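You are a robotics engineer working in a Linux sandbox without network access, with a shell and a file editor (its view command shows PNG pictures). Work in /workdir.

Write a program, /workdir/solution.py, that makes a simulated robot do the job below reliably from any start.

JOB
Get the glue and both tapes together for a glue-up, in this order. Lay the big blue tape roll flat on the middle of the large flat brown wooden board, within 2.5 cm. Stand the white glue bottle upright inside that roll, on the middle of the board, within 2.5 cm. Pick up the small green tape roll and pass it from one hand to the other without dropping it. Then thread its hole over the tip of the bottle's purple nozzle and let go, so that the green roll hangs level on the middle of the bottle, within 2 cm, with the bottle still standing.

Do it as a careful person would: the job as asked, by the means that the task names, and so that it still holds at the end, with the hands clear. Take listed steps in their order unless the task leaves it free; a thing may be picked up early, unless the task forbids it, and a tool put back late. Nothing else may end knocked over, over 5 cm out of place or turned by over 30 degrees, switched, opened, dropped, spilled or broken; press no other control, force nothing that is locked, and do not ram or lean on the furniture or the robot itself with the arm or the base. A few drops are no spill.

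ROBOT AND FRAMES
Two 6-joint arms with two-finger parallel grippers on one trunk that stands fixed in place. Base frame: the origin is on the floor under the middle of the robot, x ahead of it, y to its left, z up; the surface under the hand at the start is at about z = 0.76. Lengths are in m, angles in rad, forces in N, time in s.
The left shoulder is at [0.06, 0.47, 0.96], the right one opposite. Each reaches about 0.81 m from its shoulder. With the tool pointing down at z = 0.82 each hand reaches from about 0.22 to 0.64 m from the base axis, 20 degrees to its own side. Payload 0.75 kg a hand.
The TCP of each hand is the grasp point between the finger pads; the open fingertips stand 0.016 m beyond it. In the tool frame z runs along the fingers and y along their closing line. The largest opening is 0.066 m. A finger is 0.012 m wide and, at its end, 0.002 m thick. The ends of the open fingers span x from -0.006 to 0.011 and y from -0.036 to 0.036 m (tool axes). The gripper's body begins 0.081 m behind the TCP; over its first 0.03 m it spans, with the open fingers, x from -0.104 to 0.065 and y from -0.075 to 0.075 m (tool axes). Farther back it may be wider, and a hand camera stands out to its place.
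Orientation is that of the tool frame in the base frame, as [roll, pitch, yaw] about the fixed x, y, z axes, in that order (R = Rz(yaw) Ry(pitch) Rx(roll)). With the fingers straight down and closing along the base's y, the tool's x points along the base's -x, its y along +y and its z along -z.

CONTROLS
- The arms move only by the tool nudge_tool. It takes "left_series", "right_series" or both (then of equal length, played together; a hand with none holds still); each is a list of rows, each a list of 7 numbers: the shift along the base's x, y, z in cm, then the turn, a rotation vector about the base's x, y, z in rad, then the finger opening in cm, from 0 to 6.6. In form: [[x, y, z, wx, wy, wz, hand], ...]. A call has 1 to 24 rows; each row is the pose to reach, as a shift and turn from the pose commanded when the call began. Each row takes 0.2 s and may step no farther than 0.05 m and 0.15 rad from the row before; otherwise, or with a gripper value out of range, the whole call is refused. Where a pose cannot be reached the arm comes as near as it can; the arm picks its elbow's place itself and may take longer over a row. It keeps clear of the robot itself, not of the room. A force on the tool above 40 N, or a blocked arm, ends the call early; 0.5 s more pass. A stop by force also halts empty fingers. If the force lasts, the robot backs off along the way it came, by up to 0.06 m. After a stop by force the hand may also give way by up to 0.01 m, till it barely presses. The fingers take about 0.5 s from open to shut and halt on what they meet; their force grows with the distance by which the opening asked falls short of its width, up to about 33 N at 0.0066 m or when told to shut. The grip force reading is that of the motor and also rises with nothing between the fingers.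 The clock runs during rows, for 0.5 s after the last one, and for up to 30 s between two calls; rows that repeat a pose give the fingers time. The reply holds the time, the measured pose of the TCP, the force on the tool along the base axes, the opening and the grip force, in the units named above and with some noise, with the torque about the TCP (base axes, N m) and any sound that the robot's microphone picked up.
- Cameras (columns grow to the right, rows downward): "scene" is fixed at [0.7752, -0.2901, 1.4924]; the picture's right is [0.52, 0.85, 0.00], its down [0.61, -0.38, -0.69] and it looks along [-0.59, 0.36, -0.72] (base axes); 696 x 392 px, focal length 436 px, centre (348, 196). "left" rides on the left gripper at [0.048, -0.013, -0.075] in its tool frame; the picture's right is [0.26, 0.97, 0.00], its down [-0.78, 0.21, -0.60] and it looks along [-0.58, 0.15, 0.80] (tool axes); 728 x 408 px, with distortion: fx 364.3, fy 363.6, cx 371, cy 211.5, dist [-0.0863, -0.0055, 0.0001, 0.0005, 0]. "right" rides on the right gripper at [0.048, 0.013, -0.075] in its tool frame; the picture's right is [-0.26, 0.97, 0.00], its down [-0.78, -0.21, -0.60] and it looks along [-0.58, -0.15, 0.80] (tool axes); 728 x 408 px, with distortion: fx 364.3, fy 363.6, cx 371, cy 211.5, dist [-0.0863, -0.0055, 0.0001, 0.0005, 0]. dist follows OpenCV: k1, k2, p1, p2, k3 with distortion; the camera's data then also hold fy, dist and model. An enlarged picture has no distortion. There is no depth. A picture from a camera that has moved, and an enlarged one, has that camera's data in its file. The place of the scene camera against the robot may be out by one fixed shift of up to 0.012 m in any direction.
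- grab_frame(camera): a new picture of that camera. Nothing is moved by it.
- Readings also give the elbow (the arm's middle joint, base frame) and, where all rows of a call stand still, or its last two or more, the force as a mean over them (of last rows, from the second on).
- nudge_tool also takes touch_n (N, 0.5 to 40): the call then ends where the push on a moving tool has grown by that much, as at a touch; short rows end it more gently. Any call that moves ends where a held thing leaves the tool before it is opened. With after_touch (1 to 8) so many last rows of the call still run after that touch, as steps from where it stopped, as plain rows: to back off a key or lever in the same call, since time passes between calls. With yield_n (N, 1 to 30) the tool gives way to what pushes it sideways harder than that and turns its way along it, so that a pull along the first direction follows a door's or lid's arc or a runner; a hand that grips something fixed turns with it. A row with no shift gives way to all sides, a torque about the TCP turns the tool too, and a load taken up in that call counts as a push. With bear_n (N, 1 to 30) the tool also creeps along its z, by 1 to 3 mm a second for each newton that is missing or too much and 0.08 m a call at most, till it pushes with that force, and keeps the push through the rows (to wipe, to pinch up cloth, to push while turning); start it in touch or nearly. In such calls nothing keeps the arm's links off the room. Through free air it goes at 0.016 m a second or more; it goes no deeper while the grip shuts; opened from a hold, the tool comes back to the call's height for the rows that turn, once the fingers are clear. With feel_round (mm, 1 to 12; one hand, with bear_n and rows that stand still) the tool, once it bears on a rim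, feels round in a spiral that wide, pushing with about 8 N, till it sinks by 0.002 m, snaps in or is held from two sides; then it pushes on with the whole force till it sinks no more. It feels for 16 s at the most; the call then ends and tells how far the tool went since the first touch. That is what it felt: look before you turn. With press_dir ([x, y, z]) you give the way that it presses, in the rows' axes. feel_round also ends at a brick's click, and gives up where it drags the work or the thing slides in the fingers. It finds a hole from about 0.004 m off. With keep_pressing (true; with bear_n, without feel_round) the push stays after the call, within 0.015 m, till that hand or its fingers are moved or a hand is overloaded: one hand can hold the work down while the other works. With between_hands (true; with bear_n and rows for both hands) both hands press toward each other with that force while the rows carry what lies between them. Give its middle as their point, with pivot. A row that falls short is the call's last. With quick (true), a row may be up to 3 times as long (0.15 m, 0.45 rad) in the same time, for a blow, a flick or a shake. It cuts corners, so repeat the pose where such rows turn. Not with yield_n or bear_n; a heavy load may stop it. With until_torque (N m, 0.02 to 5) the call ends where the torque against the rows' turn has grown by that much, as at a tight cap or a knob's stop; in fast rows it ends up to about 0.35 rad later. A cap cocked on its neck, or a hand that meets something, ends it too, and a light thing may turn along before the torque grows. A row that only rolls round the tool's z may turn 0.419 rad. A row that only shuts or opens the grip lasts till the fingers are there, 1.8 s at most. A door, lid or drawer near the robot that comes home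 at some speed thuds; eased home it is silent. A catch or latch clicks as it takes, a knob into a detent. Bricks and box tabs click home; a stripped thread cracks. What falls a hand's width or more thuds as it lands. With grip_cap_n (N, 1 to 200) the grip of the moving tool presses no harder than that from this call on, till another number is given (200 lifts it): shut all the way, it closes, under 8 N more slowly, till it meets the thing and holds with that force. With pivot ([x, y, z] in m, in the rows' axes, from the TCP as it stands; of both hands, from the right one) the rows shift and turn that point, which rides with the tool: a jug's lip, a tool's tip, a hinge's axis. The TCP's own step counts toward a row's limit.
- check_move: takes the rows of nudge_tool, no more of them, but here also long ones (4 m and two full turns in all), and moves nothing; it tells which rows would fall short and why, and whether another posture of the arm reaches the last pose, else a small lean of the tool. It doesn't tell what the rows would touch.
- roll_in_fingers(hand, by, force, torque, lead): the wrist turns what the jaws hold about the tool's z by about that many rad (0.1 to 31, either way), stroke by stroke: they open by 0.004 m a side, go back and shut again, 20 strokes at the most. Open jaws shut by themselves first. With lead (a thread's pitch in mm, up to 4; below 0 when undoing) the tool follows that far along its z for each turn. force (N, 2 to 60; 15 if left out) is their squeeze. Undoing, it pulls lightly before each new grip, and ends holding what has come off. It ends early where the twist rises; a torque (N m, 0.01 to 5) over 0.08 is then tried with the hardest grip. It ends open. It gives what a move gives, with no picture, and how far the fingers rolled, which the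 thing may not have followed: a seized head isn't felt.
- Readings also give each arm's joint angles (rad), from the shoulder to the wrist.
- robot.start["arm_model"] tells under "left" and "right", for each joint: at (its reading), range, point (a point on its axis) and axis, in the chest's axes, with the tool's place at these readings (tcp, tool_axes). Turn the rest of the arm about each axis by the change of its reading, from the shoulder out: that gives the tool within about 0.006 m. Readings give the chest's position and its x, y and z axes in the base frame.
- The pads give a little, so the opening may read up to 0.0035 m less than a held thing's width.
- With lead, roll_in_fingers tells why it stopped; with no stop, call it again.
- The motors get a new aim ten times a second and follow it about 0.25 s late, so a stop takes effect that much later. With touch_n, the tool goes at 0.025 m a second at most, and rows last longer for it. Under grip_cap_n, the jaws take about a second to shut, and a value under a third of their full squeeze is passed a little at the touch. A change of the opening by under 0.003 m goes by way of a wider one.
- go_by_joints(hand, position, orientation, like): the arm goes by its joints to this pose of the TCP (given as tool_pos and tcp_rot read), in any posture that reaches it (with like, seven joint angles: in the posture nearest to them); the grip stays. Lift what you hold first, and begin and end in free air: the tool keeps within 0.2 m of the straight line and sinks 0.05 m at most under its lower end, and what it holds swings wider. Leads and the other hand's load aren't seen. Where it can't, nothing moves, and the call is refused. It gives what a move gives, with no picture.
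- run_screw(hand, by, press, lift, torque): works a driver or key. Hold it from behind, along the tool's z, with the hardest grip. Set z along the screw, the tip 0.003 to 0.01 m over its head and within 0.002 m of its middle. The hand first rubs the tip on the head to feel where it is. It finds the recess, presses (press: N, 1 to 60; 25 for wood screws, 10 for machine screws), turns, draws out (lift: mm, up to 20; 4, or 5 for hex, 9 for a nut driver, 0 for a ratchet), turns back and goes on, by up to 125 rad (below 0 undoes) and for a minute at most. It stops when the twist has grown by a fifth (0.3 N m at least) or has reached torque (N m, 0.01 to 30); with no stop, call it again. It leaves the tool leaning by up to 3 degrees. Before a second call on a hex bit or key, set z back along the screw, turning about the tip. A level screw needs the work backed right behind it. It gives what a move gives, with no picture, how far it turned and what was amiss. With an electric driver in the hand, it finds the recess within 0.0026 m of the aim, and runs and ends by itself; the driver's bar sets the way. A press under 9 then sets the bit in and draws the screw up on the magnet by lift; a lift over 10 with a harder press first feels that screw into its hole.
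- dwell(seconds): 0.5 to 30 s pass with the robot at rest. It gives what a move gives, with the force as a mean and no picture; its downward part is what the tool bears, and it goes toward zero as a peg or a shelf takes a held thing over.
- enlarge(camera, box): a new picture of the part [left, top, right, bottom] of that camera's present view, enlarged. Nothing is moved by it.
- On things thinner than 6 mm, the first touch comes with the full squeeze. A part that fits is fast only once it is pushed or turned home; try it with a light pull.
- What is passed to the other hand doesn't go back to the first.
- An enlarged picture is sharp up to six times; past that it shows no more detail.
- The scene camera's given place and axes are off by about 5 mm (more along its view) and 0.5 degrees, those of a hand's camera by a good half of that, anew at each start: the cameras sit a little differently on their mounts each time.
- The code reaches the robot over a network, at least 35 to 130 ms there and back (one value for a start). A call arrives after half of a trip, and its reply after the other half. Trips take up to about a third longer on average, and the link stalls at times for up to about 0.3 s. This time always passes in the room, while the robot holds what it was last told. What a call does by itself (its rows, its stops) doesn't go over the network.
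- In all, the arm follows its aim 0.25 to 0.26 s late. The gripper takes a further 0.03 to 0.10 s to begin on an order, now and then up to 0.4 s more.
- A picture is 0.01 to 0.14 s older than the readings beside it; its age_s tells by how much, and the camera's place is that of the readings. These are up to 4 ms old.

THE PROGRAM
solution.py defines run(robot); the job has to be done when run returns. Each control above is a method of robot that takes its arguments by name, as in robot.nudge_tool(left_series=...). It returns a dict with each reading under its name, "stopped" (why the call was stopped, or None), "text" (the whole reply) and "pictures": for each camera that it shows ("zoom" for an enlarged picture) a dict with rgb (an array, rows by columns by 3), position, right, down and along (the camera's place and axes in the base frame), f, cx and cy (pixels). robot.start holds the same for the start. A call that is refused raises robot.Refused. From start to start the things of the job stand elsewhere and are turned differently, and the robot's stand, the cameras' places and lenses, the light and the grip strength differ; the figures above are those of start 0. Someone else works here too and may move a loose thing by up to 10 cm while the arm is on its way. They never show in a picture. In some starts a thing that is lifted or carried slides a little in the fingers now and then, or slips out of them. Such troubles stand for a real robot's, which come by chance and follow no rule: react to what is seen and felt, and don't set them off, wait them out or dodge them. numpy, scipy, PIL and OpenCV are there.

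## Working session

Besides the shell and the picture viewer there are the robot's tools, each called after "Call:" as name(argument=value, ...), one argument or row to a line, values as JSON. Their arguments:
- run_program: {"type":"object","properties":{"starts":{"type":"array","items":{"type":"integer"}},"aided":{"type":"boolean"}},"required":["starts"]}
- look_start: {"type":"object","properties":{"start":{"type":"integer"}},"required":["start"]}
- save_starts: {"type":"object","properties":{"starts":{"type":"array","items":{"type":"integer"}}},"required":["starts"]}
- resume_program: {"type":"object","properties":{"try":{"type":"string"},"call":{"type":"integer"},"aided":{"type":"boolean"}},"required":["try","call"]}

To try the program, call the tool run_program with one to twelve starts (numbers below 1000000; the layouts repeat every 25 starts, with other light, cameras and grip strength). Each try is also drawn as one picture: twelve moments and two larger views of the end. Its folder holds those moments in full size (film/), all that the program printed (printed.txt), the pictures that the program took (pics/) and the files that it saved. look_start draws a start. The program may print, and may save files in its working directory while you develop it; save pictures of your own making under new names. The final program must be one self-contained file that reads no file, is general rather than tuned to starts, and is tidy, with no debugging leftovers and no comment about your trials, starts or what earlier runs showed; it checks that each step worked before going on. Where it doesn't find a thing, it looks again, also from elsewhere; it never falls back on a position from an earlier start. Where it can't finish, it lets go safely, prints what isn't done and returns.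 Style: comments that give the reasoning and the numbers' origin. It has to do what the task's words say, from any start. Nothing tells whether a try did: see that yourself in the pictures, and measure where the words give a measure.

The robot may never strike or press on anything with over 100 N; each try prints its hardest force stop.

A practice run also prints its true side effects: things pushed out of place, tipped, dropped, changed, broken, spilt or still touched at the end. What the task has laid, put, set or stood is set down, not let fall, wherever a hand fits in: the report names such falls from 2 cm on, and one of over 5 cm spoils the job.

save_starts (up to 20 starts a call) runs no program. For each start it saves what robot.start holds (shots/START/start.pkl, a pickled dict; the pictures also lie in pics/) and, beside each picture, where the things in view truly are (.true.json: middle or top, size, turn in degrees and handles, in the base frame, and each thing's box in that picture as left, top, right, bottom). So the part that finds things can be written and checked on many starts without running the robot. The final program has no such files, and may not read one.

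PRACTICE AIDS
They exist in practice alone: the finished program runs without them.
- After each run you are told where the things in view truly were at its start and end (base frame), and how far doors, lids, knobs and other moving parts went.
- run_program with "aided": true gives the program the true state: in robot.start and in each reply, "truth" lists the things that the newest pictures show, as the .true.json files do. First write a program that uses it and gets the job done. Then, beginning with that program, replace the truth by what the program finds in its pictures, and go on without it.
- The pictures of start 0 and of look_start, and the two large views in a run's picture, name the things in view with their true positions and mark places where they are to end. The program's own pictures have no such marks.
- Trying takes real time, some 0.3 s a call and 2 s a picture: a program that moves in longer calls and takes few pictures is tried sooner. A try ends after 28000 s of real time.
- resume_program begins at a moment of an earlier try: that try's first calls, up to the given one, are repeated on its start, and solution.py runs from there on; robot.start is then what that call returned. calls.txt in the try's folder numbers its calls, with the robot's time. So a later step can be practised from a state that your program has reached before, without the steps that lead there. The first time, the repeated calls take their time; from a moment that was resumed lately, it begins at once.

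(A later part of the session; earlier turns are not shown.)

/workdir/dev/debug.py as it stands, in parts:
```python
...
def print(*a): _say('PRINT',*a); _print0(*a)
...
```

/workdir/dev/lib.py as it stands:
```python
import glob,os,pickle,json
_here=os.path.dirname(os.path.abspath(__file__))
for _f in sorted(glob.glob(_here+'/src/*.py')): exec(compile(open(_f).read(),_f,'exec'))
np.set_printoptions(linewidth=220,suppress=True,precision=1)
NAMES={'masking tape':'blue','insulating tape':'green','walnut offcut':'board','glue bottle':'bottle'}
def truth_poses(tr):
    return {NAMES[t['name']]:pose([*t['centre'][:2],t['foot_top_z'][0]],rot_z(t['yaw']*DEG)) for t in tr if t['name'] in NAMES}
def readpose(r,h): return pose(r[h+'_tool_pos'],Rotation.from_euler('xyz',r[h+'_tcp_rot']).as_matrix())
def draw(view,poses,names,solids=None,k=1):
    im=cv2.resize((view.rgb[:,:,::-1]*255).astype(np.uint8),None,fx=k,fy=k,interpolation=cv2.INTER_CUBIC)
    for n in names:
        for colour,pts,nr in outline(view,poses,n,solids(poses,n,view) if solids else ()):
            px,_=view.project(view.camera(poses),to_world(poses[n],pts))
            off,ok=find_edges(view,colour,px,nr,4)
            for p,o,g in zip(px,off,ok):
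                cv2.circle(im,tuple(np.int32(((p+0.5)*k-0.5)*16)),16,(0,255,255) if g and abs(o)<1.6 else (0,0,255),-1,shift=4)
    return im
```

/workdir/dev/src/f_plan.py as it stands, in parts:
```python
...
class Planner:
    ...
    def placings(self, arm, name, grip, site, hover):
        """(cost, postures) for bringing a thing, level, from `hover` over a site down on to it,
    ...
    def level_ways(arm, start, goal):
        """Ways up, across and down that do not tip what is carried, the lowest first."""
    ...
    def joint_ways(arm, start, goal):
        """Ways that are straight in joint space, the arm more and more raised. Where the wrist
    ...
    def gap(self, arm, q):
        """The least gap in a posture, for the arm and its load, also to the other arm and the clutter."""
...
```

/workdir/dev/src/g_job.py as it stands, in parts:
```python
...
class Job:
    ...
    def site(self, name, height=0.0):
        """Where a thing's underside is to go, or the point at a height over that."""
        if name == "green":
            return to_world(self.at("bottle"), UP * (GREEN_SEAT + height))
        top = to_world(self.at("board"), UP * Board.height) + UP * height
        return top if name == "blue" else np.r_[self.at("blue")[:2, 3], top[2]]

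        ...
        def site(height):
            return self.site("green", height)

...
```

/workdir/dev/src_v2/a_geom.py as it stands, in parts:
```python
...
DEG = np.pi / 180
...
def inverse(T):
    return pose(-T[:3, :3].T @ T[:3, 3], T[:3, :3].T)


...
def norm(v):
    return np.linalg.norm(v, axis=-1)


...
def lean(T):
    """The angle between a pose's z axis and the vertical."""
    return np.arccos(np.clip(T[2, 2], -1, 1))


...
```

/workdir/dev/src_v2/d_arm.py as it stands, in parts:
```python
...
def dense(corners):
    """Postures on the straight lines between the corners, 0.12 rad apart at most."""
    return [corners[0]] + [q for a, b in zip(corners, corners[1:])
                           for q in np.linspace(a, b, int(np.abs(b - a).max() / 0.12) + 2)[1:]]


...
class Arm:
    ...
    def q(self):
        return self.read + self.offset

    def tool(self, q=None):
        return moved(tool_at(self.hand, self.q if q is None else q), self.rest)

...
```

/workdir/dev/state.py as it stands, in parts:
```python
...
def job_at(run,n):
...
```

```bash
cd /workdir && cat dev/src/c_vision.py; cat dev/state.py; cat dev/mkdrop.py; cat dev/debug.py
```

```text
# ---------------------------------------------------------------------------------------------
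# Seeing: the things' outlines are fitted to colour edges in all pictures of one moment at once.
# The poses of the things and of the hands that carry the cameras are solved for together, so
# the degrees by which a hand lies off its readings are measured instead of trusted.
# ---------------------------------------------------------------------------------------------

# Hue range (degrees) and least saturation of each colour, wide enough for the cameras' casts.
COLOURS = {"blue": (203, 240, 0.24), "green": (88, 165, 0.19), "purple": (248, 305, 0.22), "wood": (6, 38, 0.22)}
GRAZING = 0.15          # seen at a flatter angle than this, a roll's face mirrors the room and has no colour


def ramp(x, zero, one):
    return np.clip((x - zero) / (one - zero), 0, 1)


def sample(image, pixels):
    pixels = pixels.astype(np.float32)
    return cv2.remap(image, pixels[..., 0], pixels[..., 1], cv2.INTER_LINEAR, borderMode=cv2.BORDER_REPLICATE)


class View:
    """A picture without distortion, from a camera that sits at `mount` on the named carrier."""

    def __init__(self, picture, carrier, mount):
        self.carrier, self.mount = carrier, mount
        self.rgb = picture["rgb"].astype(np.float32) / 255
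        self.size = np.array(self.rgb.shape[1::-1])
        self.f = picture["f"]
        # The given centre counts from the picture's corner; arrays count from the first pixel's middle.
        self.centre = np.array([picture["cx"], picture["cy"]]) - 0.5
        self.maps = {}

    def camera(self, poses):
        return poses[self.carrier] @ self.mount

    def project(self, camera, points):
        p = to_local(camera, points)
        return self.centre + self.f * p[..., :2] / np.maximum(p[..., 2:], 1e-3), p[..., 2]

    def ray(self, camera, pixel):
        return camera[:3, :3] @ np.r_[(pixel - self.centre) / self.f, 1]

    def contains(self, pixels, border=0):
        return np.all((pixels >= border) & (pixels <= self.size - 1 - border), axis=-1)

    def colour(self, name, scale=1.0):
        """How much each pixel of the scaled picture has the colour, from 0 to 1."""
        if (name, scale) not in self.maps and scale < 1:
            self.maps[name, scale] = cv2.resize(self.colour(name), None, fx=scale, fy=scale, interpolation=cv2.INTER_AREA)
        if (name, scale) not in self.maps:
            smooth = cv2.GaussianBlur(self.rgb, (0, 0), 0.7)
            hue, saturation, value = cv2.split(cv2.cvtColor(smooth, cv2.COLOR_RGB2HSV))
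            if name == "white":
                score = smooth.min(2) * ramp(saturation, 0.36, 0.24)
            else:
                low, high, least = COLOURS[name]
                score = (ramp(hue, low - 5, low + 5) * ramp(hue, high + 5, high - 5)
                         * ramp(saturation, least - 0.05, least + 0.05) * ramp(saturation * value, 0.025, 0.055))
            self.maps[name, scale] = score.astype(np.float32)
        return self.maps[name, scale]


def camera_pose(picture):
    axes = np.stack([picture["right"], picture["down"], picture["along"]], 1)
    return pose(picture["position"], Rotation.from_matrix(axes).as_matrix())


def loop_points(corners, pixels, depth, count):
    """Points spread along a closed outline, and its outward normals in the picture."""
    sides = np.roll(pixels, -1, 0) - pixels
    lengths = norm(sides) + 1e-9
    ends = np.cumsum(lengths)
    count = int(np.clip(ends[-1] / 3, 16, count))
    at = (np.arange(count) + 0.5) * ends[-1] / count
    i = np.searchsorted(ends, at)
    j = (i + 1) % len(pixels)
    t = 1 - (ends[i] - at) / lengths[i]
    t = t * depth[i] / (t * depth[i] + (1 - t) * depth[j])     # even steps in the picture, not in space
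    normals = np.stack([sides[i, 1], -sides[i, 0]], 1) / lengths[i, None]
    normals *= np.sign(((pixels[i] - pixels.mean(0)) * normals).sum(1))[:, None]
    return corners[i] + t[:, None] * (corners[j] - corners[i]), normals


def silhouette(view, camera, shape, T):
    """The loops that bound a thing's colours: (colour, corners, pixels, depths, +1 or -1 for a hole)."""
    loops = []
    for colour, corners in shape.parts:
        pixels, depth = view.project(camera, to_world(T, corners))
        if depth.min() < 0.008:
            return []
        hull = cv2.convexHull(pixels.astype(np.float32), returnPoints=False)[:, 0]
        loops.append((colour, corners[hull], pixels[hull], depth[hull], 1))
    if isinstance(shape, Roll):
        face, elevation = shape.face_toward(to_local(T, camera[:3, 3]))
        if elevation > GRAZING:             # the rim of the cardboard core
            corners = oval(shape.core, shape.core, face)
            loops.append((shape.colour, corners, *view.project(camera, to_world(T, corners)), -1))
    return loops


def outline(view, poses, name, solids=()):
    """Per colour, the points of a thing's outline (in its own frame) that this view can show,
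    with their normals pointing away from the colour. `solids` are distance functions of
    whatever may stand in front."""
    shape, T, camera = SHAPES[name], poses[name], view.camera(poses)
    loops, pieces = silhouette(view, camera, shape, T), []
    for k, (colour, corners, pixels, depth, side) in enumerate(loops):
        points, normals = loop_points(corners, pixels, depth, 140)
        at, _ = view.project(camera, to_world(T, points))
        keep = view.contains(at, 5)
        if name == "bottle":
            for other in {0, 1} - {k}:      # cap and nozzle merge with each other and cover the body
                hull = loops[other][2].astype(np.float32)
                keep &= np.array([cv2.pointPolygonTest(hull, tuple(p), True) < -2 for p in at])
            if colour == "white":
                keep &= shape.plain(points)
        if isinstance(shape, Roll):
            face, elevation = shape.face_toward(to_local(T, camera[:3, 3]))
            keep &= (np.abs(points[:, 2] - face) > 0.0005) | (not 0 < elevation < GRAZING)
        keep[keep] = ~hidden(to_world(T, points[keep]), camera[:3, 3], solids)
        if keep.any():
            pieces.append((colour, points[keep], side * normals[keep]))
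    return pieces


def hidden(points, eye, solids):
    """Which points' lines of sight pass through a solid (stepping by the distance to the nearest)."""
    blocked = np.zeros(len(points), bool)
    if len(points) and solids:
        length = norm(eye - points)
        way, t = (eye - points) / length[:, None], np.full(len(points), 0.004)
        for _ in range(24):
            gap = np.min([solid(points + way * t[:, None]) for solid in solids], 0)
            blocked |= (gap < 0.0005) & (t < length - 0.02)
            t = np.minimum(t + np.maximum(gap, 0.002), length)
    return blocked


def find_edges(view, colour, pixels, normals, reach, fade):
    """Along each normal, the offset of the nearest clear end of the colour, and whether there is one.
    Where the colour may fade out early (by `fade` pixels), the end is a sharp step soon after it."""
    steps = np.arange(-reach - 4, reach + 5)
    across = np.stack([-normals[:, 1], normals[:, 0]], 1)

    def profile(image, offsets):
        line = pixels[:, None] + offsets[..., None] * normals[:, None]
        return np.mean([sample(image, line + k * across[:, None]) for k in (-1.2, 0, 1.2)], 0)

    # White differs from its background by brightness alone; a quarter of the range is a clear step.
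    level = profile(view.colour(colour), steps[None]) * (4 if colour == "white" else 1)
    inner = (level[:, :-8] + level[:, 1:-7] + level[:, 2:-6] + level[:, 3:-5]) / 4
    outer = (level[:, 5:-3] + level[:, 6:-2] + level[:, 7:-1] + level[:, 8:]) / 4
    rgb = profile(view.rgb, steps[None])
    deeper = profile(view.colour(colour), steps[4:-4] - fade[:, None])
    drop = np.where(fade[:, None] > 0, 4 * norm(rgb[:, 6:-2] - rgb[:, 2:-6]) * (np.maximum(inner, deeper) - outer), inner - outer)
    padded = np.pad(drop, ((0, 0), (1, 1)), constant_values=np.inf)
    peak = (drop >= padded[:, :-2]) & (drop >= padded[:, 2:]) & (drop > 0.45)
    merit = np.where(peak, np.minimum(drop, 1) - 0.5 * np.abs(steps[4:-4]) / reach, -9)
    coarse = steps[4:-4][merit.argmax(1)]
    # The edge lies where the picture is half way between the colours on its two sides.
    fine = np.arange(-3, 3.1, 0.5)
    rgb = profile(view.rgb, coarse[:, None] + fine)
    contrast = rgb[:, :2].mean(1) - rgb[:, -2:].mean(1)
    share = ((rgb - rgb[:, -2:].mean(1)[:, None]) * contrast[:, None]).sum(2) / (norm(contrast)[:, None] ** 2 + 1e-6)
    return coarse - 3.25 + 0.5 * ramp(share, 0.2, 0.8).sum(1), peak.any(1)


def stencils(view, camera, name, T, scale):
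    """Per colour, a small picture that is positive on the thing and negative in a band around it;
    and where its corner lies in the view, both scaled."""
    loops = silhouette(view, camera, SHAPES[name], T)
    if not loops:
        return {}, None
    pixels = (np.vstack([loop[2] for loop in loops]) + 0.5) * scale - 0.5
    band = max(2, int(0.008 * view.f * scale / loops[0][3].mean()))
    corner = np.floor(pixels.min(0)).astype(int) - band
    size = np.ceil(pixels.max(0)).astype(int) + band + 1 - corner
    if size.max() > 3 * view.size.max() * scale:
        return {}, None
    masks = {}
    for colour, _, loop, _, side in loops:
        mask = masks.setdefault(colour, np.zeros(size[::-1], np.uint8))
        cv2.fillConvexPoly(mask, np.int32(((loop + 0.5) * scale - 0.5 - corner) * 16), int(side > 0), shift=4)
    if "white" in masks:
        masks["white"] &= 1 - masks["purple"]
    result = {}
    for colour, mask in masks.items():
        rim = cv2.dilate(mask, np.ones((2 * band + 1,) * 2, np.uint8)) - mask
        result[colour] = (mask / max(mask.sum(), 1) - 0.7 * rim / max(rim.sum(), 1)).astype(np.float32)
    return result, corner


def match(view, poses, name, reach, grain=0.0015):
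    """The shift (at most `reach` pixels, in steps of `grain` m) that best lays a thing's colours
    on the view, and how well."""
    camera, shape = view.camera(poses), SHAPES[name]
    depth = max(to_local(camera, to_world(poses[name], shape.mark))[2], 0.03)
    scale = min(1.0, 2 ** np.round(np.log2(depth / view.f / grain)))
    weights, corner = stencils(view, camera, name, poses[name], scale)
    if not weights:
        return np.zeros(2), 0.0
    n, score = max(int(reach * scale), 1), 0
    for colour, stencil in weights.items():
        window = cv2.warpAffine(view.colour(colour, scale), np.float32([[1, 0, n - corner[0]], [0, 1, n - corner[1]]]),
                                (stencil.shape[1] + 2 * n, stencil.shape[0] + 2 * n))
        score = score + cv2.matchTemplate(window, stencil, cv2.TM_CCORR)
    offsets = np.stack(np.meshgrid(np.arange(-n, n + 1), np.arange(-n, n + 1)), -1)
    best = np.unravel_index((score - 0.1 * (norm(offsets) / n) ** 2).argmax(), score.shape)
    return offsets[best] / scale, float(score[best])


# Six unknowns each: the bodies' poses, and by how much each arm's joints differ from their readings.
UNKNOWNS = ("scene", *HANDS, *SHAPES, "left joints", "right joints")
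SLOT = {name: slice(6 * k, 6 * k + 6) for k, name in enumerate(UNKNOWNS)}


def slopes(view, poses, name, points, normals):
    """Where points of a thing show, and how they go along the normals as the bodies move."""
    camera, world = view.camera(poses), to_world(poses[name], points)
    at, depth = view.project(camera, world)
    slope = np.c_[view.f * normals, -((at - view.centre) * normals).sum(1)] / depth[:, None] @ camera[:3, :3].T
    J = np.zeros((len(points), 6 * len(UNKNOWNS)))
    for owner, sign in ((name, 1), (view.carrier, -1)):
        J[:, SLOT[owner]] = sign * np.c_[slope, np.cross(world - poses[owner][:3, 3], slope)]
    return at, J


def solve(poses, expected, covariance, marks):
    """Robust least squares for all poses and their covariance, from what was expected and from
    marks. Each mark says that points of a thing lie on given lines in a view:
    (view, name, points, pixels on the lines, the lines' normals, spread in pixels, outlier bound)."""
    stiffness = np.linalg.inv(covariance)
    for _ in range(3):
        H = stiffness.copy()
        g = stiffness @ np.concatenate([move_between(poses[name], expected[name]) if name in poses else np.zeros(6)
                                        for name in UNKNOWNS])
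        for view, name, points, pixels, normals, spread, bound in marks:
            at, J = slopes(view, poses, name, points, normals)
            error = ((pixels - at) * normals).sum(1)
            weight = 1 / (1 + (error / bound) ** 2) ** 2 / spread ** 2
            H += J.T @ (J * weight[:, None])
            g += J.T @ (error * weight)
        step = np.linalg.solve(H, g)
        poses = {name: moved(T, step[SLOT[name]]) for name, T in poses.items()}
    return poses, np.linalg.inv(H)


def fit(expected, covariance, views, names, solids):
    """Fits the poses to the views: first each thing's colours as a whole, where it is least in
    doubt first, then its edges. Gives the poses, their covariance and, for each (view, thing),
    how many outline points found their edge and how many could have."""
    poses, spread, marks = expected, covariance, []

    def pieces(view, name):
        return outline(view, poses, name, solids(poses, view, name))

    def doubt(pair):
        _, J = slopes(pair[0], poses, pair[1], np.array([SHAPES[pair[1]].mark] * 2), np.eye(2))
        return np.sqrt(np.diag(J @ spread @ J.T).max())

    waiting = [(view, name) for view in views for name in names if pieces(view, name)]
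    pairs = list(waiting)
    while waiting:
        view, name = pair = min(waiting, key=doubt)
        waiting.remove(pair)
        if doubt(pair) > 3:
            shift, score = match(view, poses, name, min(3 * doubt(pair) + 6, 250))
            if score > 0.4:
                point = SHAPES[name].mark
                pixel, depth = view.project(view.camera(poses), to_world(poses[name], point))
                marks.append((view, name, np.array([point] * 2), np.array([pixel + shift] * 2), np.eye(2),
                              2 + 0.002 * view.f / depth, 1e4))
                poses, spread = solve(poses, expected, covariance, marks)
    for reach in (20, 14, 9, 6, 4, 4):
        marks, counts = [], []
        for view, name in pairs:
            for colour, points, normals in pieces(view, name):
                pixels, depth = view.project(view.camera(poses), to_world(poses[name], points))
                scale = view.f / depth.mean()
                # No edge is sought beyond 8 mm, where the roll's other rim or a neighbour begins.
                span = int(np.clip(0.008 * scale, 3, reach))
                offset, found = find_edges(view, colour, pixels, normals, span, SHAPES[name].fade(points) * scale)
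                # Neighbouring points err alike, so each counts as 1.5 px or 0.6 mm of shape error off.
                blur = np.hypot(1.0, 0.0004 * scale)
                marks.append((view, name, points[found], (pixels + offset[:, None] * normals)[found], normals[found],
                              1.5 * blur * (2 if colour == "white" else 1), max(0.4 * span, 1.2 * blur)))
                counts.append(len(points))
        poses, spread = solve(poses, expected, covariance, marks)
    support = {pair: np.zeros(2) for pair in pairs}
    for (view, name, points, pixels, normals, _, bound), count in zip(marks, counts):
        at, _ = view.project(view.camera(poses), to_world(poses[name], points))
        support[view, name] += (np.abs(((pixels - at) * normals).sum(1)) < bound).sum(), count
    # Where most of an outline is not found, the rest is chance or the edge of something in front.
    marks = [mark for mark in marks if support[mark[:2]][0] > 0.45 * support[mark[:2]][1]]
    return *solve(poses, expected, covariance, marks), support
import sys; sys.path.insert(0,'/workdir/dev')
from lib import *
def job_at(run,n):
    L=pickle.load(open(f'/workdir/runs/{run}/log.pkl','rb')); e=[e for e in L if e['n']>=n][0]
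    w=World.__new__(World); w.robot=None; w.poses=e['poses']; w.covariance=e['cov']; w.held=e['held']; w.mounts=e['mounts']; w.synced=e['synced']
    w.lenses={c:dict(l,rgb=np.zeros(l['rgb'])) for c,l in e['lenses'].items()}; w.arms={}
    for h,d in e['arms'].items():
        a=w.arms[h]=Arm.__new__(Arm); a.__dict__.update({k:(v if v.ndim else v.item()) for k,v in d.items()}); a.robot=None; a.hand=h
    w.__dict__.update(e.get('world',{}))
    j=Job.__new__(Job); j.world=w; j.arms=w.arms; j.planner=Planner(w); j.receiver=w.arms.get(e.get('receiver'))
    return j,e
"python3 dev/mkdrop.py 3:blue:lift:0.8 ... : debug build whose fingers let a thing go at that moment (things: blue bottle giver taker; phases: lift carry hover; 'slide' variants perturb the belief)"
import sys,os,json,glob
os.system('python3 /workdir/dev/build.py debug')
tab=[]
for a in sys.argv[1:]:
    s,thing,phase,frac=a.split(':'); import pickle
    st=pickle.load(open('/workdir/shots/%d/start.pkl'%(int(s)%25),'rb'))
    tr=[t for f in glob.glob('/workdir/shots/%d/pics/*.true.json'%(int(s)%25)) for t in (lambda j:j if isinstance(j,list) else j['things'])(json.load(open(f))) if t['name']=='walnut offcut'][0]
    tab.append((tr['centre'][:2],thing,phase,float(frac)))
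open('/workdir/solution.py','a').write('''
_TAB=%r
_D['phase']=None
def _ph(cls,name,phase):
    f0=getattr(cls,name)
    def f(self,*a,**k):
        r=f0(self,*a,**k); _D['phase']=phase; return r
    setattr(cls,name,f)
_ph(Job,'take','lift'); _ph(Job,'fetch','carry'); _ph(Job,'hand_over','carry'); _ph(Job,'carry','hover')
_follow0=Arm.follow
def _follow(self,path,speed):
    j=_D['job']; load=j.world.load(self.hand)
    if 'plan' not in _D:
        b=[t for t in self.robot.start['truth'] if t['name']=='walnut offcut'][0]['centre'][:2]
        _D['plan']=list(min(_TAB,key=lambda t:norm(np.array(t[0])-b))[1:]); _print0('plan',_D['plan'])
    thing,phase,frac=_D['plan']
    who=load and (load[0] if load[0]!='green' else 'taker' if j.receiver else 'giver')
    if who!=thing or phase.rstrip('S')!=_D['phase'] or (thing=='taker' and self is not j.receiver) or (phase.startswith('carry') and norm(self.tool(path[-1])[:3,3]-self.tool()[:3,3])<0.05): return _follow0(self,path,speed)
    _D['plan'][0]='none'
    if phase.endswith('S'):
        _follow0(self,path,speed); j.world.sync(); T=self.tool(); n=load[0]
        j.world.poses[n]=T@pose([0.003*frac,0,0.006*frac],rot_y(12*DEG*frac))@inverse(T)@j.world.poses[n]; _say('PRINT slide'); return
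    k=max(1,int(round(frac*(len(path)-1))))
    _follow0(self,path[:k+1],speed); j.world.sync(); _say('PRINT drop at z %%.0f mm'%%(1000*(j.world.poses[load[0]][2,3]-BENCH_Z)))
    self.fingers(self.width+0.012); self.fingers(0)
    raise self.halted('stopped: the held thing left the tool')
Arm.follow=_follow
_lg1=Job.let_go
def _lg(self,arm,name):
    if name=='green' and arm is self.receiver and _D['plan'][:2]==['taker','seat']:
        _D['plan'][0]='none'; T=arm.tool(); arm.glide(shifted(T,UP*0.004-0.0025*_D['plan'][2]*T[:3,2])); _say('PRINT askew on purpose')
    _lg1(self,arm,name)
Job.let_go=_lg
'''%tab)


# ---- development hooks (not part of the final program) ----
import pickle as _pickle, time as _time, traceback as _tb
_NAMES={'masking tape':'blue','insulating tape':'green','walnut offcut':'board','glue bottle':'bottle'}
_D=dict(n=0,truth={},log=[],t=0.0,fit=None,calls=0,out=[])
np.set_printoptions(linewidth=250,suppress=True,precision=1)
def _say(*a): _D['out'].append(' '.join(map(str,a)))
class _Spy:
    def __init__(s,r): s._r=r; s.start=r.start; s.Refused=r.Refused
    def __getattr__(s,k):
        def f(**a):
            _D['calls']+=1; r=getattr(s._r,k)(**a); _D['t']=r.get('t',_D['t'])
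            for t in r.get('truth') or []:
                if t['name'] in _NAMES: _D['truth'][_NAMES[t['name']]]=t
            if r.get('stopped'): _say('   STOP',k,r['stopped'],'|',r['text'][:300])
            if 'sound' in r and r['sound']: _say('   SOUND',r['sound'])
            return r
        return f
_fit0=fit
def fit(e,c,views,names,solids):
    out=_fit0(e,c,views,names,solids); _D['fit']=(views,names,solids,out,e); _dump(); return out
def _dump():
    views,names,solids,(poses,cov,support),e=_D['fit']; _D['n']+=1; ims=[]
    for v in views:
        im=np.uint8(255*v.rgb[:,:,::-1]**0.8).copy()
        for n in names:
            for colour,pts,nr in outline(v,poses,n,solids(poses,v,n)):
                px,_=v.project(v.camera(poses),to_world(poses[n],pts)); off,ok=find_edges(v,colour,px,nr,4,SHAPES[n].fade(pts)*v.f/_.mean())
                for p,o,g in zip(px,off,ok): cv2.circle(im,tuple(np.int32(p*16)),16,(0,255,255) if g and abs(o)<1.6 else (0,0,255),-1,shift=4)
        cv2.putText(im,'%d %s'%(_D['n'],v.carrier),(5,22),0,0.7,(0,255,0),2); c=np.zeros((409,728,3),np.uint8); k=min(728/im.shape[1],409/im.shape[0],1)
        if k<1: im=cv2.resize(im,None,fx=k,fy=k)
        c[:im.shape[0],:im.shape[1]]=im[:409,:728]; ims.append(c)
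    while len(ims)<3: ims.append(np.zeros((409,728,3),np.uint8))
    cv2.imwrite('look%03d.jpg'%_D['n'],np.hstack(ims),[1,85])
_look0=World.look
def _look(self,*names,**k):
    _D['truth']={}; before={h:a.tool() for h,a in self.arms.items()}
    try: return _look0(self,*names,**k)
    finally:
        names=names or tuple(self.things()); sup=_D['fit'][3][2]; s=' '.join('%s.%s=%d/%d'%(v.carrier[0],n[:3],*x) for (v,n),x in sup.items() if n in names)
        err={}
        for n,t in _D['truth'].items():
            if n in self.poses: err[n]=1000*(to_world(self.poses[n],UP*SHAPES[n].height/2)-t['centre'])
        ref=err.get(names[-1] if len(names)>1 else 'board',np.zeros(3))
        es=' '.join('%s%s lean %.1f/%s'%(n[:3],(err[n]-ref).round(1),lean(self.poses[n])/DEG,_D['truth'][n]['tilt']) for n in names[:1] if n in err)
        hs=' '.join('%s%s'%(h[0],(move_between(before[h],a.tool())*[1e3,1e3,1e3,57.3,57.3,57.3]).round(1)) for h,a in self.arms.items() if norm(move_between(before[h],a.tool()))>0.004)
        gs=' '.join('grip%s w%.1f'%((1000*to_local(self.poses[n],self.poses[h][:3,3])).round(0),1000*self.arms[h].width) for n,h in self.held.items() if n in self.poses)
        if names[0]=='green' and 'bottle' in names and 'green' in self.poses and 'bottle' in self.poses:
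            G=inverse(self.poses['bottle'])@self.poses['green']; gs+=' seat%s tip%s'%((1000*to_world(G,UP*0.0095)-[0,0,9.5]).round(1),(G[:2,2]/DEG).round(1))
        _say('  look',_D['n'],'c%d t%.0f'%(_D['calls'],_D['t']),s,'|',es,'|',hs,'|',gs)
        _D['log'].append(dict(n=_D['n'],names=names,poses=dict(self.poses),cov=self.covariance.copy(),read={h:a.read for h,a in self.arms.items()},width={h:a.width for h,a in self.arms.items()},held=dict(self.held),truth=dict(_D['truth']),mounts=dict(self.mounts),before=before,calls=_D['calls'],synced=dict(self.synced),world=dict(lost=set(self.lost)),receiver=getattr(_D['job'].receiver,'hand',None),lenses={c:{k:(v if k!='rgb' else v.shape) for k,v in l.items()} for c,l in self.lenses.items()},arms={h:{k:np.copy(v) for k,v in a.__dict__.items() if k not in('robot','hand')} for h,a in self.arms.items()}))
World.look=_look
def _trace(cls,name,show):
    f0=getattr(cls,name)
    def f(self,*a,**k):
        _say(name,show(self,*a,**k),'c%d'%_D['calls']); return f0(self,*a,**k)
    setattr(cls,name,f)
_trace(Job,'take',lambda s,arm,name,g,st:'%s %s tilt %.0f q%s'%(arm.hand,name,np.arccos(-(s.world.poses[name]@g.tool)[2,2])/DEG,st.round(2).tolist()))
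_trace(Job,'park',lambda s,arm,name:'%s %s'%(arm.hand,name))
_trace(Job,'watch',lambda s,arm,*a:arm.hand)
_trace(Job,'set_down',lambda s,arm,name,*a:'%s %s'%(arm.hand,name))
_trace(Job,'let_go',lambda s,arm,name:'%s %s q%s'%(arm.hand,name,arm.q.round(2).tolist()))
_trace(Job,'hand_over',lambda s,*a:'')
_trace(World,'search',lambda s,name,*a,**k:name)
_glide0=Arm.glide
def _glide(self,*g,**k):
    _glide0(self,*g,**k); m=move_between(g[-1],self.tool())
    if norm(m[:3])>0.002: _say('   glide miss',(1000*m).round(1))
Arm.glide=_glide
_jump0=Arm.jump
def _jump(self,aim):
    a=self.read.copy(); same=aim is self.aim
    try: _jump0(self,aim)
    except Trouble as e: _say('   JUMP FAIL',e); raise
    if same and np.abs(self.read-a).max()>0.003: _say('   anchor',self.hand,(1000*(self.read-a)).round(0),'bias',(1000*self.bias).round(0))
Arm.jump=_jump
_lj0=World.loosen_joints
def _lj(self,hand,share):
    if share>1: _say('   doubt',hand)
    _lj0(self,hand,share)
World.loosen_joints=_lj
_print0=print
def print(*a): _say('PRINT',*a); _print0(*a)
_init0=Job.__init__
def _init(self,r): _D['job']=self; _init0(self,r)
Job.__init__=_init
_run0=run
def run(robot):
    t=_time.time()
    try: _run0(_Spy(robot))
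    except Exception: print(_tb.format_exc()[-700:])
    _print0('looks',_D['n'],'calls',_D['calls'],'real %.0f'%(_time.time()-t))
    open('trace.txt','w').write('\n'.join(_D['out'])+'\n'); _pickle.dump(_D['log'],open('log.pkl','wb'))
```

```bash
cd /workdir && ls runs | tail -12; cut -c1-220 runs/022_start104/trace.txt | sed -n 1,120p; cat runs/022_start104/printed.txt | tail -20
```

```text
021_start110
021_start111
021_start112
021_start113
022_start104
022_start105
022_start110
022_start111
022_start114
022_start115
022_start116
022_start117
search board c5
search blue c8
search bottle c10
search green c13
watch left c16
take right blue tilt 15 q[1.24, 0.56, 1.37, -0.27, 1.28, 1.83] c18
   anchor right [-0.  3. -1.  0.  0.  0.] bias [0. 0. 0. 0. 0. 0.]
  look 5 c23 t15 s.blu=276/280 l.blu=85/89 r.blu=237/238 | blu[-0.2  1.4  1. ] lean 0.0/0 | l[ 0.8  1.7 -1.   0.3  0.2 -0. ] r[ 0.9 -0.7 -0.9 -0.   0.3 -0. ] | 
  look 6 c27 t19 s.blu=243/247 l.blu=83/109 r.blu=215/217 | blu[-0.2  1.2  0.9] lean 0.0/0 |  | 
  look 7 c32 t23 s.blu=205/208 l.blu=70/99 r.blu=205/208 | blu[-0.2  1.1  0.9] lean 0.0/0 |  | 
  look 8 c37 t29 s.blu=210/211 l.blu=0/20 r.blu=161/164 | blu[0.  0.6 0.5] lean 0.3/0 |  | grip[25. 39. 21.] w17.5
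set_down right blue c37
  look 9 c40 t29 s.blu=112/125 s.gre=89/102 s.boa=133/140 s.bot=75/75 l.blu=0/15 l.gre=31/40 l.boa=106/107 l.bot=114/132 r.blu=158/161 | blu[-1.   1.3 -0.3] lean 0.3/0 |  | grip[26. 39. 21.] w17.5
  look 10 c46 t37 s.blu=198/201 s.boa=104/110 l.blu=143/145 l.boa=97/99 r.blu=160/163 r.boa=36/37 | blu[-0.2  0.3  0.3] lean 0.6/0 | r[-0.4 -0.2  0.4 -0.2 -0.2  0. ] | grip[26. 39. 21.] w17.5
   glide miss [-0.7 -1.  -2.5 -5.8  3.   1.2]
  look 11 c50 t40 s.blu=199/201 s.boa=105/110 l.blu=133/145 l.boa=91/93 r.blu=160/163 r.boa=37/37 | blu[-0.6  0.3  0.6] lean 0.2/0 |  | grip[26. 39. 21.] w17.3
   glide miss [ 1.5 -1.4 -0.4  0.2  0.6 -3.5]
  look 12 c54 t44 s.blu=196/198 s.boa=78/82 l.blu=151/151 l.boa=86/91 r.blu=160/163 r.boa=19/19 | blu[0.3 0.4 0.5] lean 0.1/0 |  | grip[26. 39. 21.] w17.3
   glide miss [ 0.6 -0.9  1.8  1.2 -0.9  0.5]
  look 13 c58 t47 s.blu=195/198 s.boa=76/81 l.blu=152/152 l.boa=75/77 r.blu=162/165 r.boa=17/17 | blu[-0.2  0.1  0.2] lean 0.1/0 |  | grip[26. 39. 21.] w17.3
   glide miss [ 0.9 -0.5  2.4 -0.3 -1.   0.1]
  look 14 c62 t50 s.blu=194/197 s.boa=73/81 l.blu=152/152 l.boa=75/77 r.blu=162/165 r.boa=17/17 | blu[-0.1  0.4  1.1] lean 0.2/0 |  | grip[26. 39. 21.] w17.3
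let_go right blue q[0.84, 0.89, 1.05, 0.07, 0.94, -0.23] c62
  look 15 c67 t57 s.blu=256/257 s.boa=88/95 l.blu=176/176 l.boa=82/84 r.blu=228/231 r.boa=34/36 | blu[-0.1  0.7  1.1] lean 0.1/0 |  | 
  look 16 c70 t57 s.blu=197/197 s.gre=97/102 s.boa=90/96 s.bot=75/75 l.blu=128/129 l.gre=34/40 l.boa=78/84 l.bot=116/134 r.blu=227/230 r.boa=34/37 | blu[-1.4  0.8 -0.2] lean 0.2/0 |  | 
watch right c70
take left bottle tilt 60 q[1.29, 0.47, 1.59, -1.1, 1.34, -1.15] c73
   anchor left [-4. -4.  7.  4.  2. -2.] bias [-1.  9.  0.  1.  1.  1.]
  look 17 c79 t78 s.bot=140/140 l.bot=204/241 r.bot=62/77 | bot[1.1 0.2 1.2] lean 0.2/0 | l[ 1.1  0.5 -0.4  1.2  0.7  0.4] | 
   glide miss [-1.5  1.4 -3.2 11.7  6.3  4.5]
  look 18 c83 t82 s.bot=140/140 l.bot=199/227 r.bot=57/71 | bot[1.1 0.3 1.2] lean 0.2/0 |  | 
  look 19 c87 t85 s.bot=127/127 l.bot=161/193 r.bot=23/30 | bot[1.  0.2 1.1] lean 0.2/0 |  | 
PRINT drop at z 50 mm
PRINT Trouble: the left arm stopped: the held thing left the tool.
  look 20 c97 t100 s.blu=255/257 s.gre=140/151 s.boa=93/103 r.blu=240/241 r.gre=85/86 r.boa=92/101 | blu[-0.2  0.5  1. ] lean 0.1/0 | r[ 0.4  0.2  0.2  0.3 -0.2  0. ] | 
search bottle c100
watch right c111
take left bottle tilt 15 q[1.17, 0.21, 1.88, -0.31, 0.96, 1.31] c113
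   anchor left [-0. -1. -0.  2.  0.  7.] bias [0. 0. 0. 0. 0. 0.]
  look 27 c120 t122 s.bot=89/132 l.bot=225/236 r.bot=110/124 | bot[ 0.6  1.1 -0.3] lean 90.2/90 | l[ 1.1 -2.1  1.2 -0.2  0.1 -0.4] r[-0.1 -0.  -0.3 -0.4  0.2  0.1] | 
  look 28 c124 t126 s.bot=91/132 l.bot=202/230 r.bot=94/109 | bot[ 0.7  1.3 -0.3] lean 90.2/90 |  | 
   glide miss [-0.2 -2.   0.5 -3.8  2.9  0.4]
  look 29 c128 t129 s.bot=95/132 l.bot=179/221 r.bot=36/56 | bot[ 1.   1.5 -0.3] lean 90.1/90 |  | 
   glide miss [ 0.6  2.6 -3.8  6.1  3.5  5.2]
search bottle c133
  look 33 c142 t135 s.bot=80/97 l.bot=78/94 r.bot=52/78 | bot[ 0.6  2.2 -0.8] lean 65.0/65 | l[-0.3 -0.3  1.3 -0.8 -0.3  0.2] | grip[  0.   2. 140.] w28.7
set_down left bottle c142
  look 34 c145 t135 s.blu=176/181 s.gre=78/94 s.boa=96/103 s.bot=45/55 l.boa=24/28 l.bot=77/93 r.blu=209/216 r.gre=105/105 r.boa=88/101 r.bot=37/49 | blu[-0.9 -1.   1.2] lean 0.1/0 |  | grip[  0.   2. 140.] w28.7
PRINT Trouble: the left arm finds no clear way.
search bottle c151
  look 39 c163 t148 s.blu=148/161 s.gre=54/84 s.boa=85/95 s.bot=52/52 l.blu=24/27 l.boa=59/64 l.bot=86/123 r.blu=158/183 r.gre=112/114 r.boa=91/101 r.bot=15/25 | blu[-1.8 -1.2  1.5] lean 0.1/0 | l[ 0.3  0.8 -0.1  0.1 -0.
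set_down left bottle c163
  look 40 c166 t148 s.blu=145/160 s.gre=50/83 s.boa=88/94 s.bot=52/52 l.blu=25/28 l.boa=57/64 l.bot=86/124 r.blu=176/183 r.gre=112/114 r.boa=89/101 r.bot=14/24 | blu[-0.8 -1.   0.8] lean 0.1/0 | l[ 0.1  0.1  0.3 -0.1 -0.
PRINT Trouble: the left arm finds no clear way.
  look 41 c172 t163 s.blu=130/140 s.gre=46/73 s.boa=74/82 s.bot=50/50 l.blu=87/90 l.boa=53/61 l.bot=96/134 r.blu=127/135 r.gre=103/109 r.boa=67/83 | blu[-1.2 -0.7  0.5] lean 0.1/0 | l[-0.2  1.2 -1.4  0.4  0.4  0.1] | gri
set_down left bottle c172
  look 42 c175 t163 s.blu=122/140 s.gre=45/73 s.boa=74/82 s.bot=50/50 l.blu=89/91 l.boa=54/61 l.bot=96/135 r.blu=127/137 r.gre=104/109 r.boa=67/83 | blu[-1.3 -0.4  1. ] lean 0.1/0 |  | grip[  0.  -4. 141.] w28.5
PRINT Trouble: the left arm finds no clear way.
  look 43 c180 t169 s.blu=134/140 s.gre=45/73 s.boa=73/81 s.bot=50/50 l.blu=89/93 l.boa=55/61 l.bot=97/135 r.blu=126/135 r.gre=105/109 r.boa=67/83 | blu[-1.5 -0.1  1.1] lean 0.1/0 | l[-0.2  0.5 -0.2  0.3  0.2  0.1] | gri
set_down left bottle c180
  look 44 c183 t169 s.blu=127/140 s.gre=45/73 s.boa=73/82 s.bot=50/50 l.blu=89/93 l.boa=53/61 l.bot=98/135 r.blu=124/135 r.gre=103/109 r.boa=69/83 | blu[-1.4 -1.1  1.5] lean 0.1/0 |  | grip[  0.  -4. 141.] w28.5
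PRINT Trouble: the left arm finds no clear way.
park left bottle c185
PRINT The glue bottle could not be put down: the left arm finds no clear way
PRINT Not done: the glue bottle does not stand inside the blue roll; the green roll does not hang level on the bottle.
plan ['bottle', 'lift', 1.0]
Trouble: the left arm stopped: the held thing left the tool.
Trouble: the left arm finds no clear way.
Trouble: the left arm finds no clear way.
Trouble: the left arm finds no clear way.
Trouble: the left arm finds no clear way.
The glue bottle could not be put down: the left arm finds no clear way
Not done: the glue bottle does not stand inside the blue roll; the green roll does not hang level on the bottle.
looks 44 calls 185 real 261
```

```bash
cd /workdir && cat > dev/q1.py <<'E'
from state import *
j,e=job_at('022_start104',34)
arm=j.arms['left']; w=j.world; P=j.planner
print('q',arm.q.round(2),'tool',arm.tool()[:3,3].round(3), 'site',j.site('bottle').round(3))
grip=inverse(w.poses['bottle'])@arm.tool()
print('grip z',grip[:3,2].round(2),'y',grip[:3,1].round(2))
pl=P.placings(arm,'bottle',grip,j.site('bottle'),0.05)
for c,ch in pl[:14]:
    lv=list(P.level_ways(arm,arm.q,ch[0])); jw=list(P.joint_ways(arm,arm.q,ch[0]))
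    ends=[arm.tool(q)[:3,3] for q in (arm.q,ch[0])]
    f=lambda way:round(min(P.gap(arm,q)+max(0.03-0.5*norm(arm.tool(q)[:3,3]-ends).min(),0) for q in dense(way)),3)
    print(round(c,1),ch[0].round(2),'level',[f(x) for x in lv],'joint',[f(x) for x in jw])
E
cd dev && python3 q1.py
```

```text
q [ 1.1  0.4  1.9 -0.3  0.8  1.3] tool [0.3 0.1 0.8] site [ 0.5 -0.   0.8]
grip z [ 0.  -0.8 -0.7] y [-1.  0. -0.]
0.5 [0.8 0.7 1.  0.6 0.7 2.2] level [np.float64(-0.001), np.float64(-0.001), np.float64(-0.001), np.float64(-0.001)] joint [np.float64(-0.034), np.float64(-0.001), np.float64(-0.008), np.float64(-0.001), np.float64(-0.001), np.float64(-0.001), np.float64(-0.001), np.float64(-0.001)]
0.6 [ 1.   0.7  1.1 -0.6  0.7 -2.4] level [] joint [np.float64(-0.004), np.float64(-0.001), np.float64(-0.001), np.float64(-0.001), np.float64(-0.001), np.float64(-0.001), np.float64(-0.001), np.float64(-0.001)]
0.7 [ 1.   0.7  1.1  2.5 -0.7  0.8] level [] joint [np.float64(-0.044), np.float64(-0.001), np.float64(-0.029), np.float64(-0.001), np.float64(-0.001), np.float64(-0.001), np.float64(-0.001), np.float64(-0.001)]
0.8 [ 0.8  0.7  1.  -2.5 -0.7 -0.9] level [] joint [np.float64(-0.001), np.float64(-0.001), np.float64(-0.001), np.float64(-0.001), np.float64(-0.001), np.float64(-0.001), np.float64(-0.001), np.float64(-0.001)]
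0.8 [ 1.   0.8  0.9 -0.8  0.9 -2.1] level [] joint [np.float64(-0.005), np.float64(-0.001), np.float64(-0.001), np.float64(-0.001), np.float64(-0.001), np.float64(-0.001), np.float64(-0.001), np.float64(-0.001)]
1.0 [ 1.   0.8  0.9  2.4 -0.9  1. ] level [] joint [np.float64(-0.04), np.float64(-0.001), np.float64(-0.027), np.float64(-0.001), np.float64(-0.001), np.float64(-0.001), np.float64(-0.001), np.float64(-0.001)]
1.4 [0.8 0.6 1.1 0.3 0.5 2.7] level [np.float64(-0.001), np.float64(-0.001), np.float64(-0.001), np.float64(-0.001), np.float64(-0.001)] joint [np.float64(-0.028), np.float64(-0.001), np.float64(-0.007), np.float64(-0.001), np.float64(-0.001), np.float64(-0.001), np.float64(-0.001), np.float64(-0.001)]
2.7 [0.7 0.8 0.8 0.7 1.  2. ] level [np.float64(-0.001), np.float64(-0.001), np.float64(-0.001)] joint [np.float64(-0.038), np.float64(-0.001), np.float64(-0.011), np.float64(-0.001), np.float64(-0.001), np.float64(-0.001), np.float64(-0.001), np.float64(-0.001)]
3.0 [ 0.7  0.8  0.8 -2.4 -1.  -1.1] level [] joint [np.float64(-0.001), np.float64(-0.001), np.float64(-0.001), np.float64(-0.001), np.float64(-0.001), np.float64(-0.001), np.float64(-0.001), np.float64(-0.001)]
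4.7 [ 0.9  0.6  1.2  2.9 -0.5  0.2] level [] joint [np.float64(-0.047), np.float64(-0.001), np.float64(-0.033), np.float64(-0.001), np.float64(-0.001), np.float64(-0.001), np.float64(-0.001), np.float64(-0.001)]
6.4 [ 0.8  0.6  1.1 -2.8 -0.5 -0.5] level [] joint [np.float64(-0.001), np.float64(-0.001), np.float64(-0.001), np.float64(-0.001), np.float64(-0.001), np.float64(-0.001), np.float64(-0.001), np.float64(-0.001)]
6.7 [ 0.9  0.6  1.2 -0.2  0.5 -2.9] level [] joint [np.float64(-0.007), np.float64(-0.001), np.float64(-0.001), np.float64(-0.001), np.float64(-0.001), np.float64(-0.001), np.float64(-0.001), np.float64(-0.001)]
24.2 [ 1.1  1.   0.5 -0.8  1.3 -2. ] level [] joint [np.float64(-0.008), np.float64(-0.001), np.float64(-0.001), np.float64(-0.001), np.float64(-0.001), np.float64(-0.001), np.float64(-0.001), np.float64(-0.001)]
24.4 [ 1.1  1.   0.5  2.4 -1.3  1.1] level [] joint [np.float64(-0.036), np.float64(-0.001), np.float64(-0.025), np.float64(-0.001), np.float64(-0.001), np.float64(-0.001), np.float64(-0.001), np.float64(-0.001)]
```

```bash
cd /workdir && cat > dev/q1.py <<'E'
from state import *
for n in (40,42,44):
  j,e=job_at('022_start104',n)
  arm=j.arms['left']; w=j.world; P=j.planner
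  print('q',np.round(arm.q,2).tolist(),'tool',arm.tool()[:3,3].round(3).tolist(), 'lean',lean(w.poses['bottle'])/DEG,'foot',w.poses['bottle'][:3,3].round(3).tolist(),'gap',P.gap(arm,arm.q))
  grip=inverse(w.poses['bottle'])@arm.tool()
  print('grip z',grip[:3,2].round(2).tolist(),'y',grip[:3,1].round(2).tolist())
  pl=P.placings(arm,'bottle',grip,j.site('bottle'),0.05)
  print(len(pl))
  for c,ch in pl[:6]:
    lv=list(P.level_ways(arm,arm.q,ch[0])); jw=list(P.joint_ways(arm,arm.q,ch[0]))
    ends=[arm.tool(q)[:3,3] for q in (arm.q,ch[0])]
    f=lambda way:round(float(min(P.gap(arm,q)+max(0.03-0.5*norm(arm.tool(q)[:3,3]-ends).min(),0) for q in dense(way))),3)
    print(round(c,1),ch[0].round(2).tolist(),'level',[f(x) for x in lv],'joint',[f(x) for x in jw])
E
cd dev && python3 q1.py; ls ../runs/022_start104 | head -60
```

```text
q [1.1, 0.21, 1.77, -0.27, 1.06, 1.2] tool [0.292, 0.121, 0.93] lean 21.694545986468256 foot [0.348, 0.121, 0.801] gap 0.004860230747631183
grip z [0.02, -0.12, -0.99] y [-1.0, -0.03, -0.02]
0
q [1.1, 0.13, 1.55, -0.24, 1.33, 1.12] tool [0.292, 0.12, 1.021] lean 20.90599322108524 foot [0.346, 0.119, 0.891] gap 0.09549300630316225
grip z [0.02, -0.11, -0.99] y [-1.0, -0.03, -0.02]
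0
q [1.1, 0.13, 1.55, -0.24, 1.33, 1.12] tool [0.293, 0.121, 1.024] lean 20.883591785693476 foot [0.346, 0.12, 0.894] gap 0.09804561206787353
grip z [0.02, -0.11, -0.99] y [-1.0, -0.03, -0.02]
0
calls.txt
film
film.png
log.pkl
look001.jpg
look002.jpg
look003.jpg
look004.jpg
look005.jpg
look006.jpg
look007.jpg
look008.jpg
look009.jpg
look010.jpg
look011.jpg
look012.jpg
look013.jpg
look014.jpg
look015.jpg
look016.jpg
look017.jpg
look018.jpg
look019.jpg
look020.jpg
look021.jpg
look022.jpg
look023.jpg
look024.jpg
look025.jpg
look026.jpg
look027.jpg
look028.jpg
look029.jpg
look030.jpg
look031.jpg
look032.jpg
look033.jpg
look034.jpg
look035.jpg
look036.jpg
look037.jpg
look038.jpg
look039.jpg
look040.jpg
look041.jpg
look042.jpg
look043.jpg
look044.jpg
pics
printed.txt
solution.py
trace.txt
```

```bash
cd /workdir && cut -c1-260 runs/022_start115/trace.txt | grep -n "" | sed -n '/set_down .* green/,$p' | head -50
```

```text
82:set_down left green c182
83:  look 53 c185 t203 s.blu=171/172 s.gre=138/140 s.boa=78/84 s.bot=121/131 l.gre=53/64 r.blu=0/5 r.gre=202/204 r.boa=1/1 r.bot=18/18 | blu[-0.1  0.3 -0.4] lean 0.1/0 | r[ 1.4 -1.4  1.4 -0.2 -0.2 -0. ] | grip[-26. -28.   9.] w18.3
84:   anchor left [ 2.  5. -5.  2.  3.  0.] bias [0. 0. 0. 0. 0. 0.]
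85:  look 54 c191 t212 s.gre=155/162 s.bot=129/135 l.gre=51/64 l.bot=151/169 r.gre=51/53 r.bot=84/99 | gre[-0.  -0.9 -0.1] lean 0.7/0 | l[ 0.1 -0.2  1.8  0.2 -0.2 -0. ] r[ 0.3  0.2 -1.4 -0.4 -0.2 -0.1] | grip[-26. -28.   9.] w18.3 seat[ -0.2   2.6 189.3] tip[ 0.4
86:  look 55 c195 t214 s.gre=159/162 s.bot=128/135 l.gre=50/64 l.bot=157/171 r.gre=50/52 r.bot=83/98 | gre[-0.5 -0.3 -0.2] lean 0.5/1 |  | grip[-26. -28.   9.] w18.3 seat[ -0.2   0.3 192.3] tip[-0.3  0.1]
87:   glide miss [-1.4 -2.4  0.5 -3.   0.2 -5.8]
88:   doubt left
89:   doubt right
90:  look 58 c199 t218 s.gre=179/181 s.bot=116/127 l.gre=51/64 l.bot=58/74 r.gre=57/139 r.bot=61/80 | gre[-0.4 -0.7 -0.9] lean 0.3/0 |  | grip[-26. -28.   9.] w18.3 seat[ -1.9  -1.9 156.6] tip[-0.1  0.4]
91:   glide miss [-0.6 -1.9 -1.3  0.5 -1.2 -5.7]
92:   doubt left
93:   doubt right
94:  look 61 c203 t224 s.gre=177/181 s.bot=115/126 l.gre=50/64 l.bot=54/70 r.gre=58/139 r.bot=65/80 | gre[-0.  -0.3 -0.6] lean 0.1/0 |  | grip[-26. -28.   9.] w18.3 seat[ -1.4  -1.7 154.9] tip[0.2 0.1]
95:   doubt left
96:   doubt right
97:  look 64 c207 t230 s.gre=174/180 s.bot=118/128 l.gre=49/65 l.bot=58/73 r.gre=57/137 r.bot=64/82 | gre[-0.1 -0.8 -0.7] lean 0.2/0 |  | grip[-26. -28.   9.] w18.3 seat[ -0.3  -1.5 157.8] tip[0.2 0.3]
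98:   glide miss [ 0.5  0.4  3.1 -3.1 -8.3 -2.2]
99:   doubt left
100:   doubt right
101:  look 67 c211 t236 s.gre=174/177 s.bot=118/125 l.gre=50/65 l.bot=61/78 r.gre=55/137 r.bot=64/79 | gre[-0.8 -1.  -1. ] lean 0.7/1 |  | grip[-26. -28.   9.] w18.3 seat[  0.5   0.2 159.5] tip[-0.4  0.4]
102:   glide miss [ 0.8  1.2 -2.6 -3.1 -0.1  2.6]
103:   doubt left
104:   doubt right
105:  look 70 c215 t242 s.gre=172/173 s.bot=101/110 l.gre=55/65 l.bot=51/64 r.gre=52/121 r.bot=45/66 | gre[-0.  -1.  -0.6] lean 0.3/1 |  | grip[-26. -28.   9.] w18.3 seat[  1.4   0.9 129.9] tip[0.1 0.4]
106:   glide miss [0.7 1.2 2.6 0.  1.  0.5]
107:   doubt left
108:   doubt right
109:  look 73 c219 t248 s.gre=175/176 s.bot=105/110 l.gre=54/64 l.bot=59/75 r.gre=50/125 r.bot=50/62 | gre[-0.4 -0.6 -0.6] lean 0.2/0 |  | grip[-26. -28.   9.] w18.3 seat[  1.2   1.3 134.9] tip[0.3 0.3]
110:   doubt left
111:   doubt right
112:  look 76 c223 t254 s.gre=173/175 s.bot=103/110 l.gre=55/65 l.bot=50/69 r.gre=50/123 r.bot=47/65 | gre[ 0.1 -0.8 -0.6] lean 0.2/0 |  | grip[-26. -28.   9.] w18.3 seat[  1.6   1.  131.9] tip[ 0.3 -0.1]
113:  look 77 c227 t260 s.gre=172/173 s.bot=103/114 l.gre=53/65 l.bot=54/67 r.gre=51/112 r.bot=49/66 | gre[-0.2 -0.3 -0.2] lean 0.1/0 |  | grip[-26. -28.   9.] w18.3 seat[  0.8  -0.4 125.3] tip[0.2 0.1]
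114:   glide miss [ 0.5 -0.8  2.3 -1.  -3.2 -0.6]
115:  look 78 c231 t264 s.gre=162/163 s.bot=103/115 l.gre=56/65 l.bot=57/76 r.gre=58/104 r.bot=50/66 | gre[-0.8  0.  -0.6] lean 0.2/0 |  | grip[-26. -28.   9.] w18.3 seat[  0.1  -0.9 121.9] tip[0.1 0.3]
116:  look 79 c235 t267 s.gre=160/161 s.bot=105/116 l.gre=54/65 l.bot=57/79 r.gre=53/104 r.bot=49/67 | gre[-0.1 -0.8 -0.2] lean 0.3/1 |  | grip[-26. -28.   9.] w18.3 seat[ -0.1  -0.6 120.3] tip[0.  0.4]
117:PRINT askew on purpose
118:let_go left green q[0.47, 0.75, 1.69, -0.97, -1.13, -1.02] c236
119:  look 80 c241 t275 s.gre=168/170 s.bot=122/133 l.gre=77/84 l.bot=80/105 r.gre=65/113 r.bot=53/67 | gre[-0.1 -0.7 -0.3] lean 6.9/7 | l[-0.1  0.2  0.2  0.  -0.  -0.5] |  seat[ -0.4  -1.6 120.2] tip[-0.8 -6.6]
120:   doubt right
121:  look 82 c244 t275 s.blu=173/173 s.gre=120/122 s.boa=78/84 s.bot=93/109 l.blu=110/111 l.gre=68/76 l.boa=11/13 l.bot=81/108 r.blu=96/183 r.gre=39/89 r.boa=81/102 r.bot=45/55 | blu[-0.3  0.6 -0.4] lean 0.1/0 |  | 
122:watch right c244
123:   anchor right [ 4.  6.  6. -3.  3. -1.] bias [ 0. -0.  1. -2. -1.  1.]
124:take left green tilt 83 q[0.27, 0.66, 1.89, -1.15, -1.31, -1.03] c246
125:  look 83 c252 t288 s.gre=212/212 l.gre=70/79 r.gre=110/179 | gre[ 0.1 -0.6  1.3] lean 6.8/7 | r[-0.3  0.  -0.1  0.2  0.2  0.1] | 
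126:  look 84 c256 t292 s.gre=213/213 l.gre=75/85 r.gre=108/179 | gre[ 0.1 -0.6  1.3] lean 6.8/7 | r[-0.3 -0.  -0.1  0.2  0.  -0. ] | 
127:   glide miss [-1.8 -0.2 -2.1  4.   5.4 -3. ]
128:  look 85 c261 t298 s.gre=209/209 l.gre=74/85 r.gre=119/167 | gre[ 0.  -0.5  1.2] lean 6.8/7 |  | 
129:  look 86 c266 t304 s.gre=225/236 l.gre=50/65 r.gre=81/83 | gre[-0.1 -0.3  0.8] lean 1.5/1 | r[-0.1 -0.1 -0.2  0.4  0.2 -0. ] | grip[-24. -27.   9.] w18.3
130:watch right c266
131:   anchor right [-1. -8. -0. -1. -3.  0.] bias [ 2. -3. -0. -3. -2.  1.]
```

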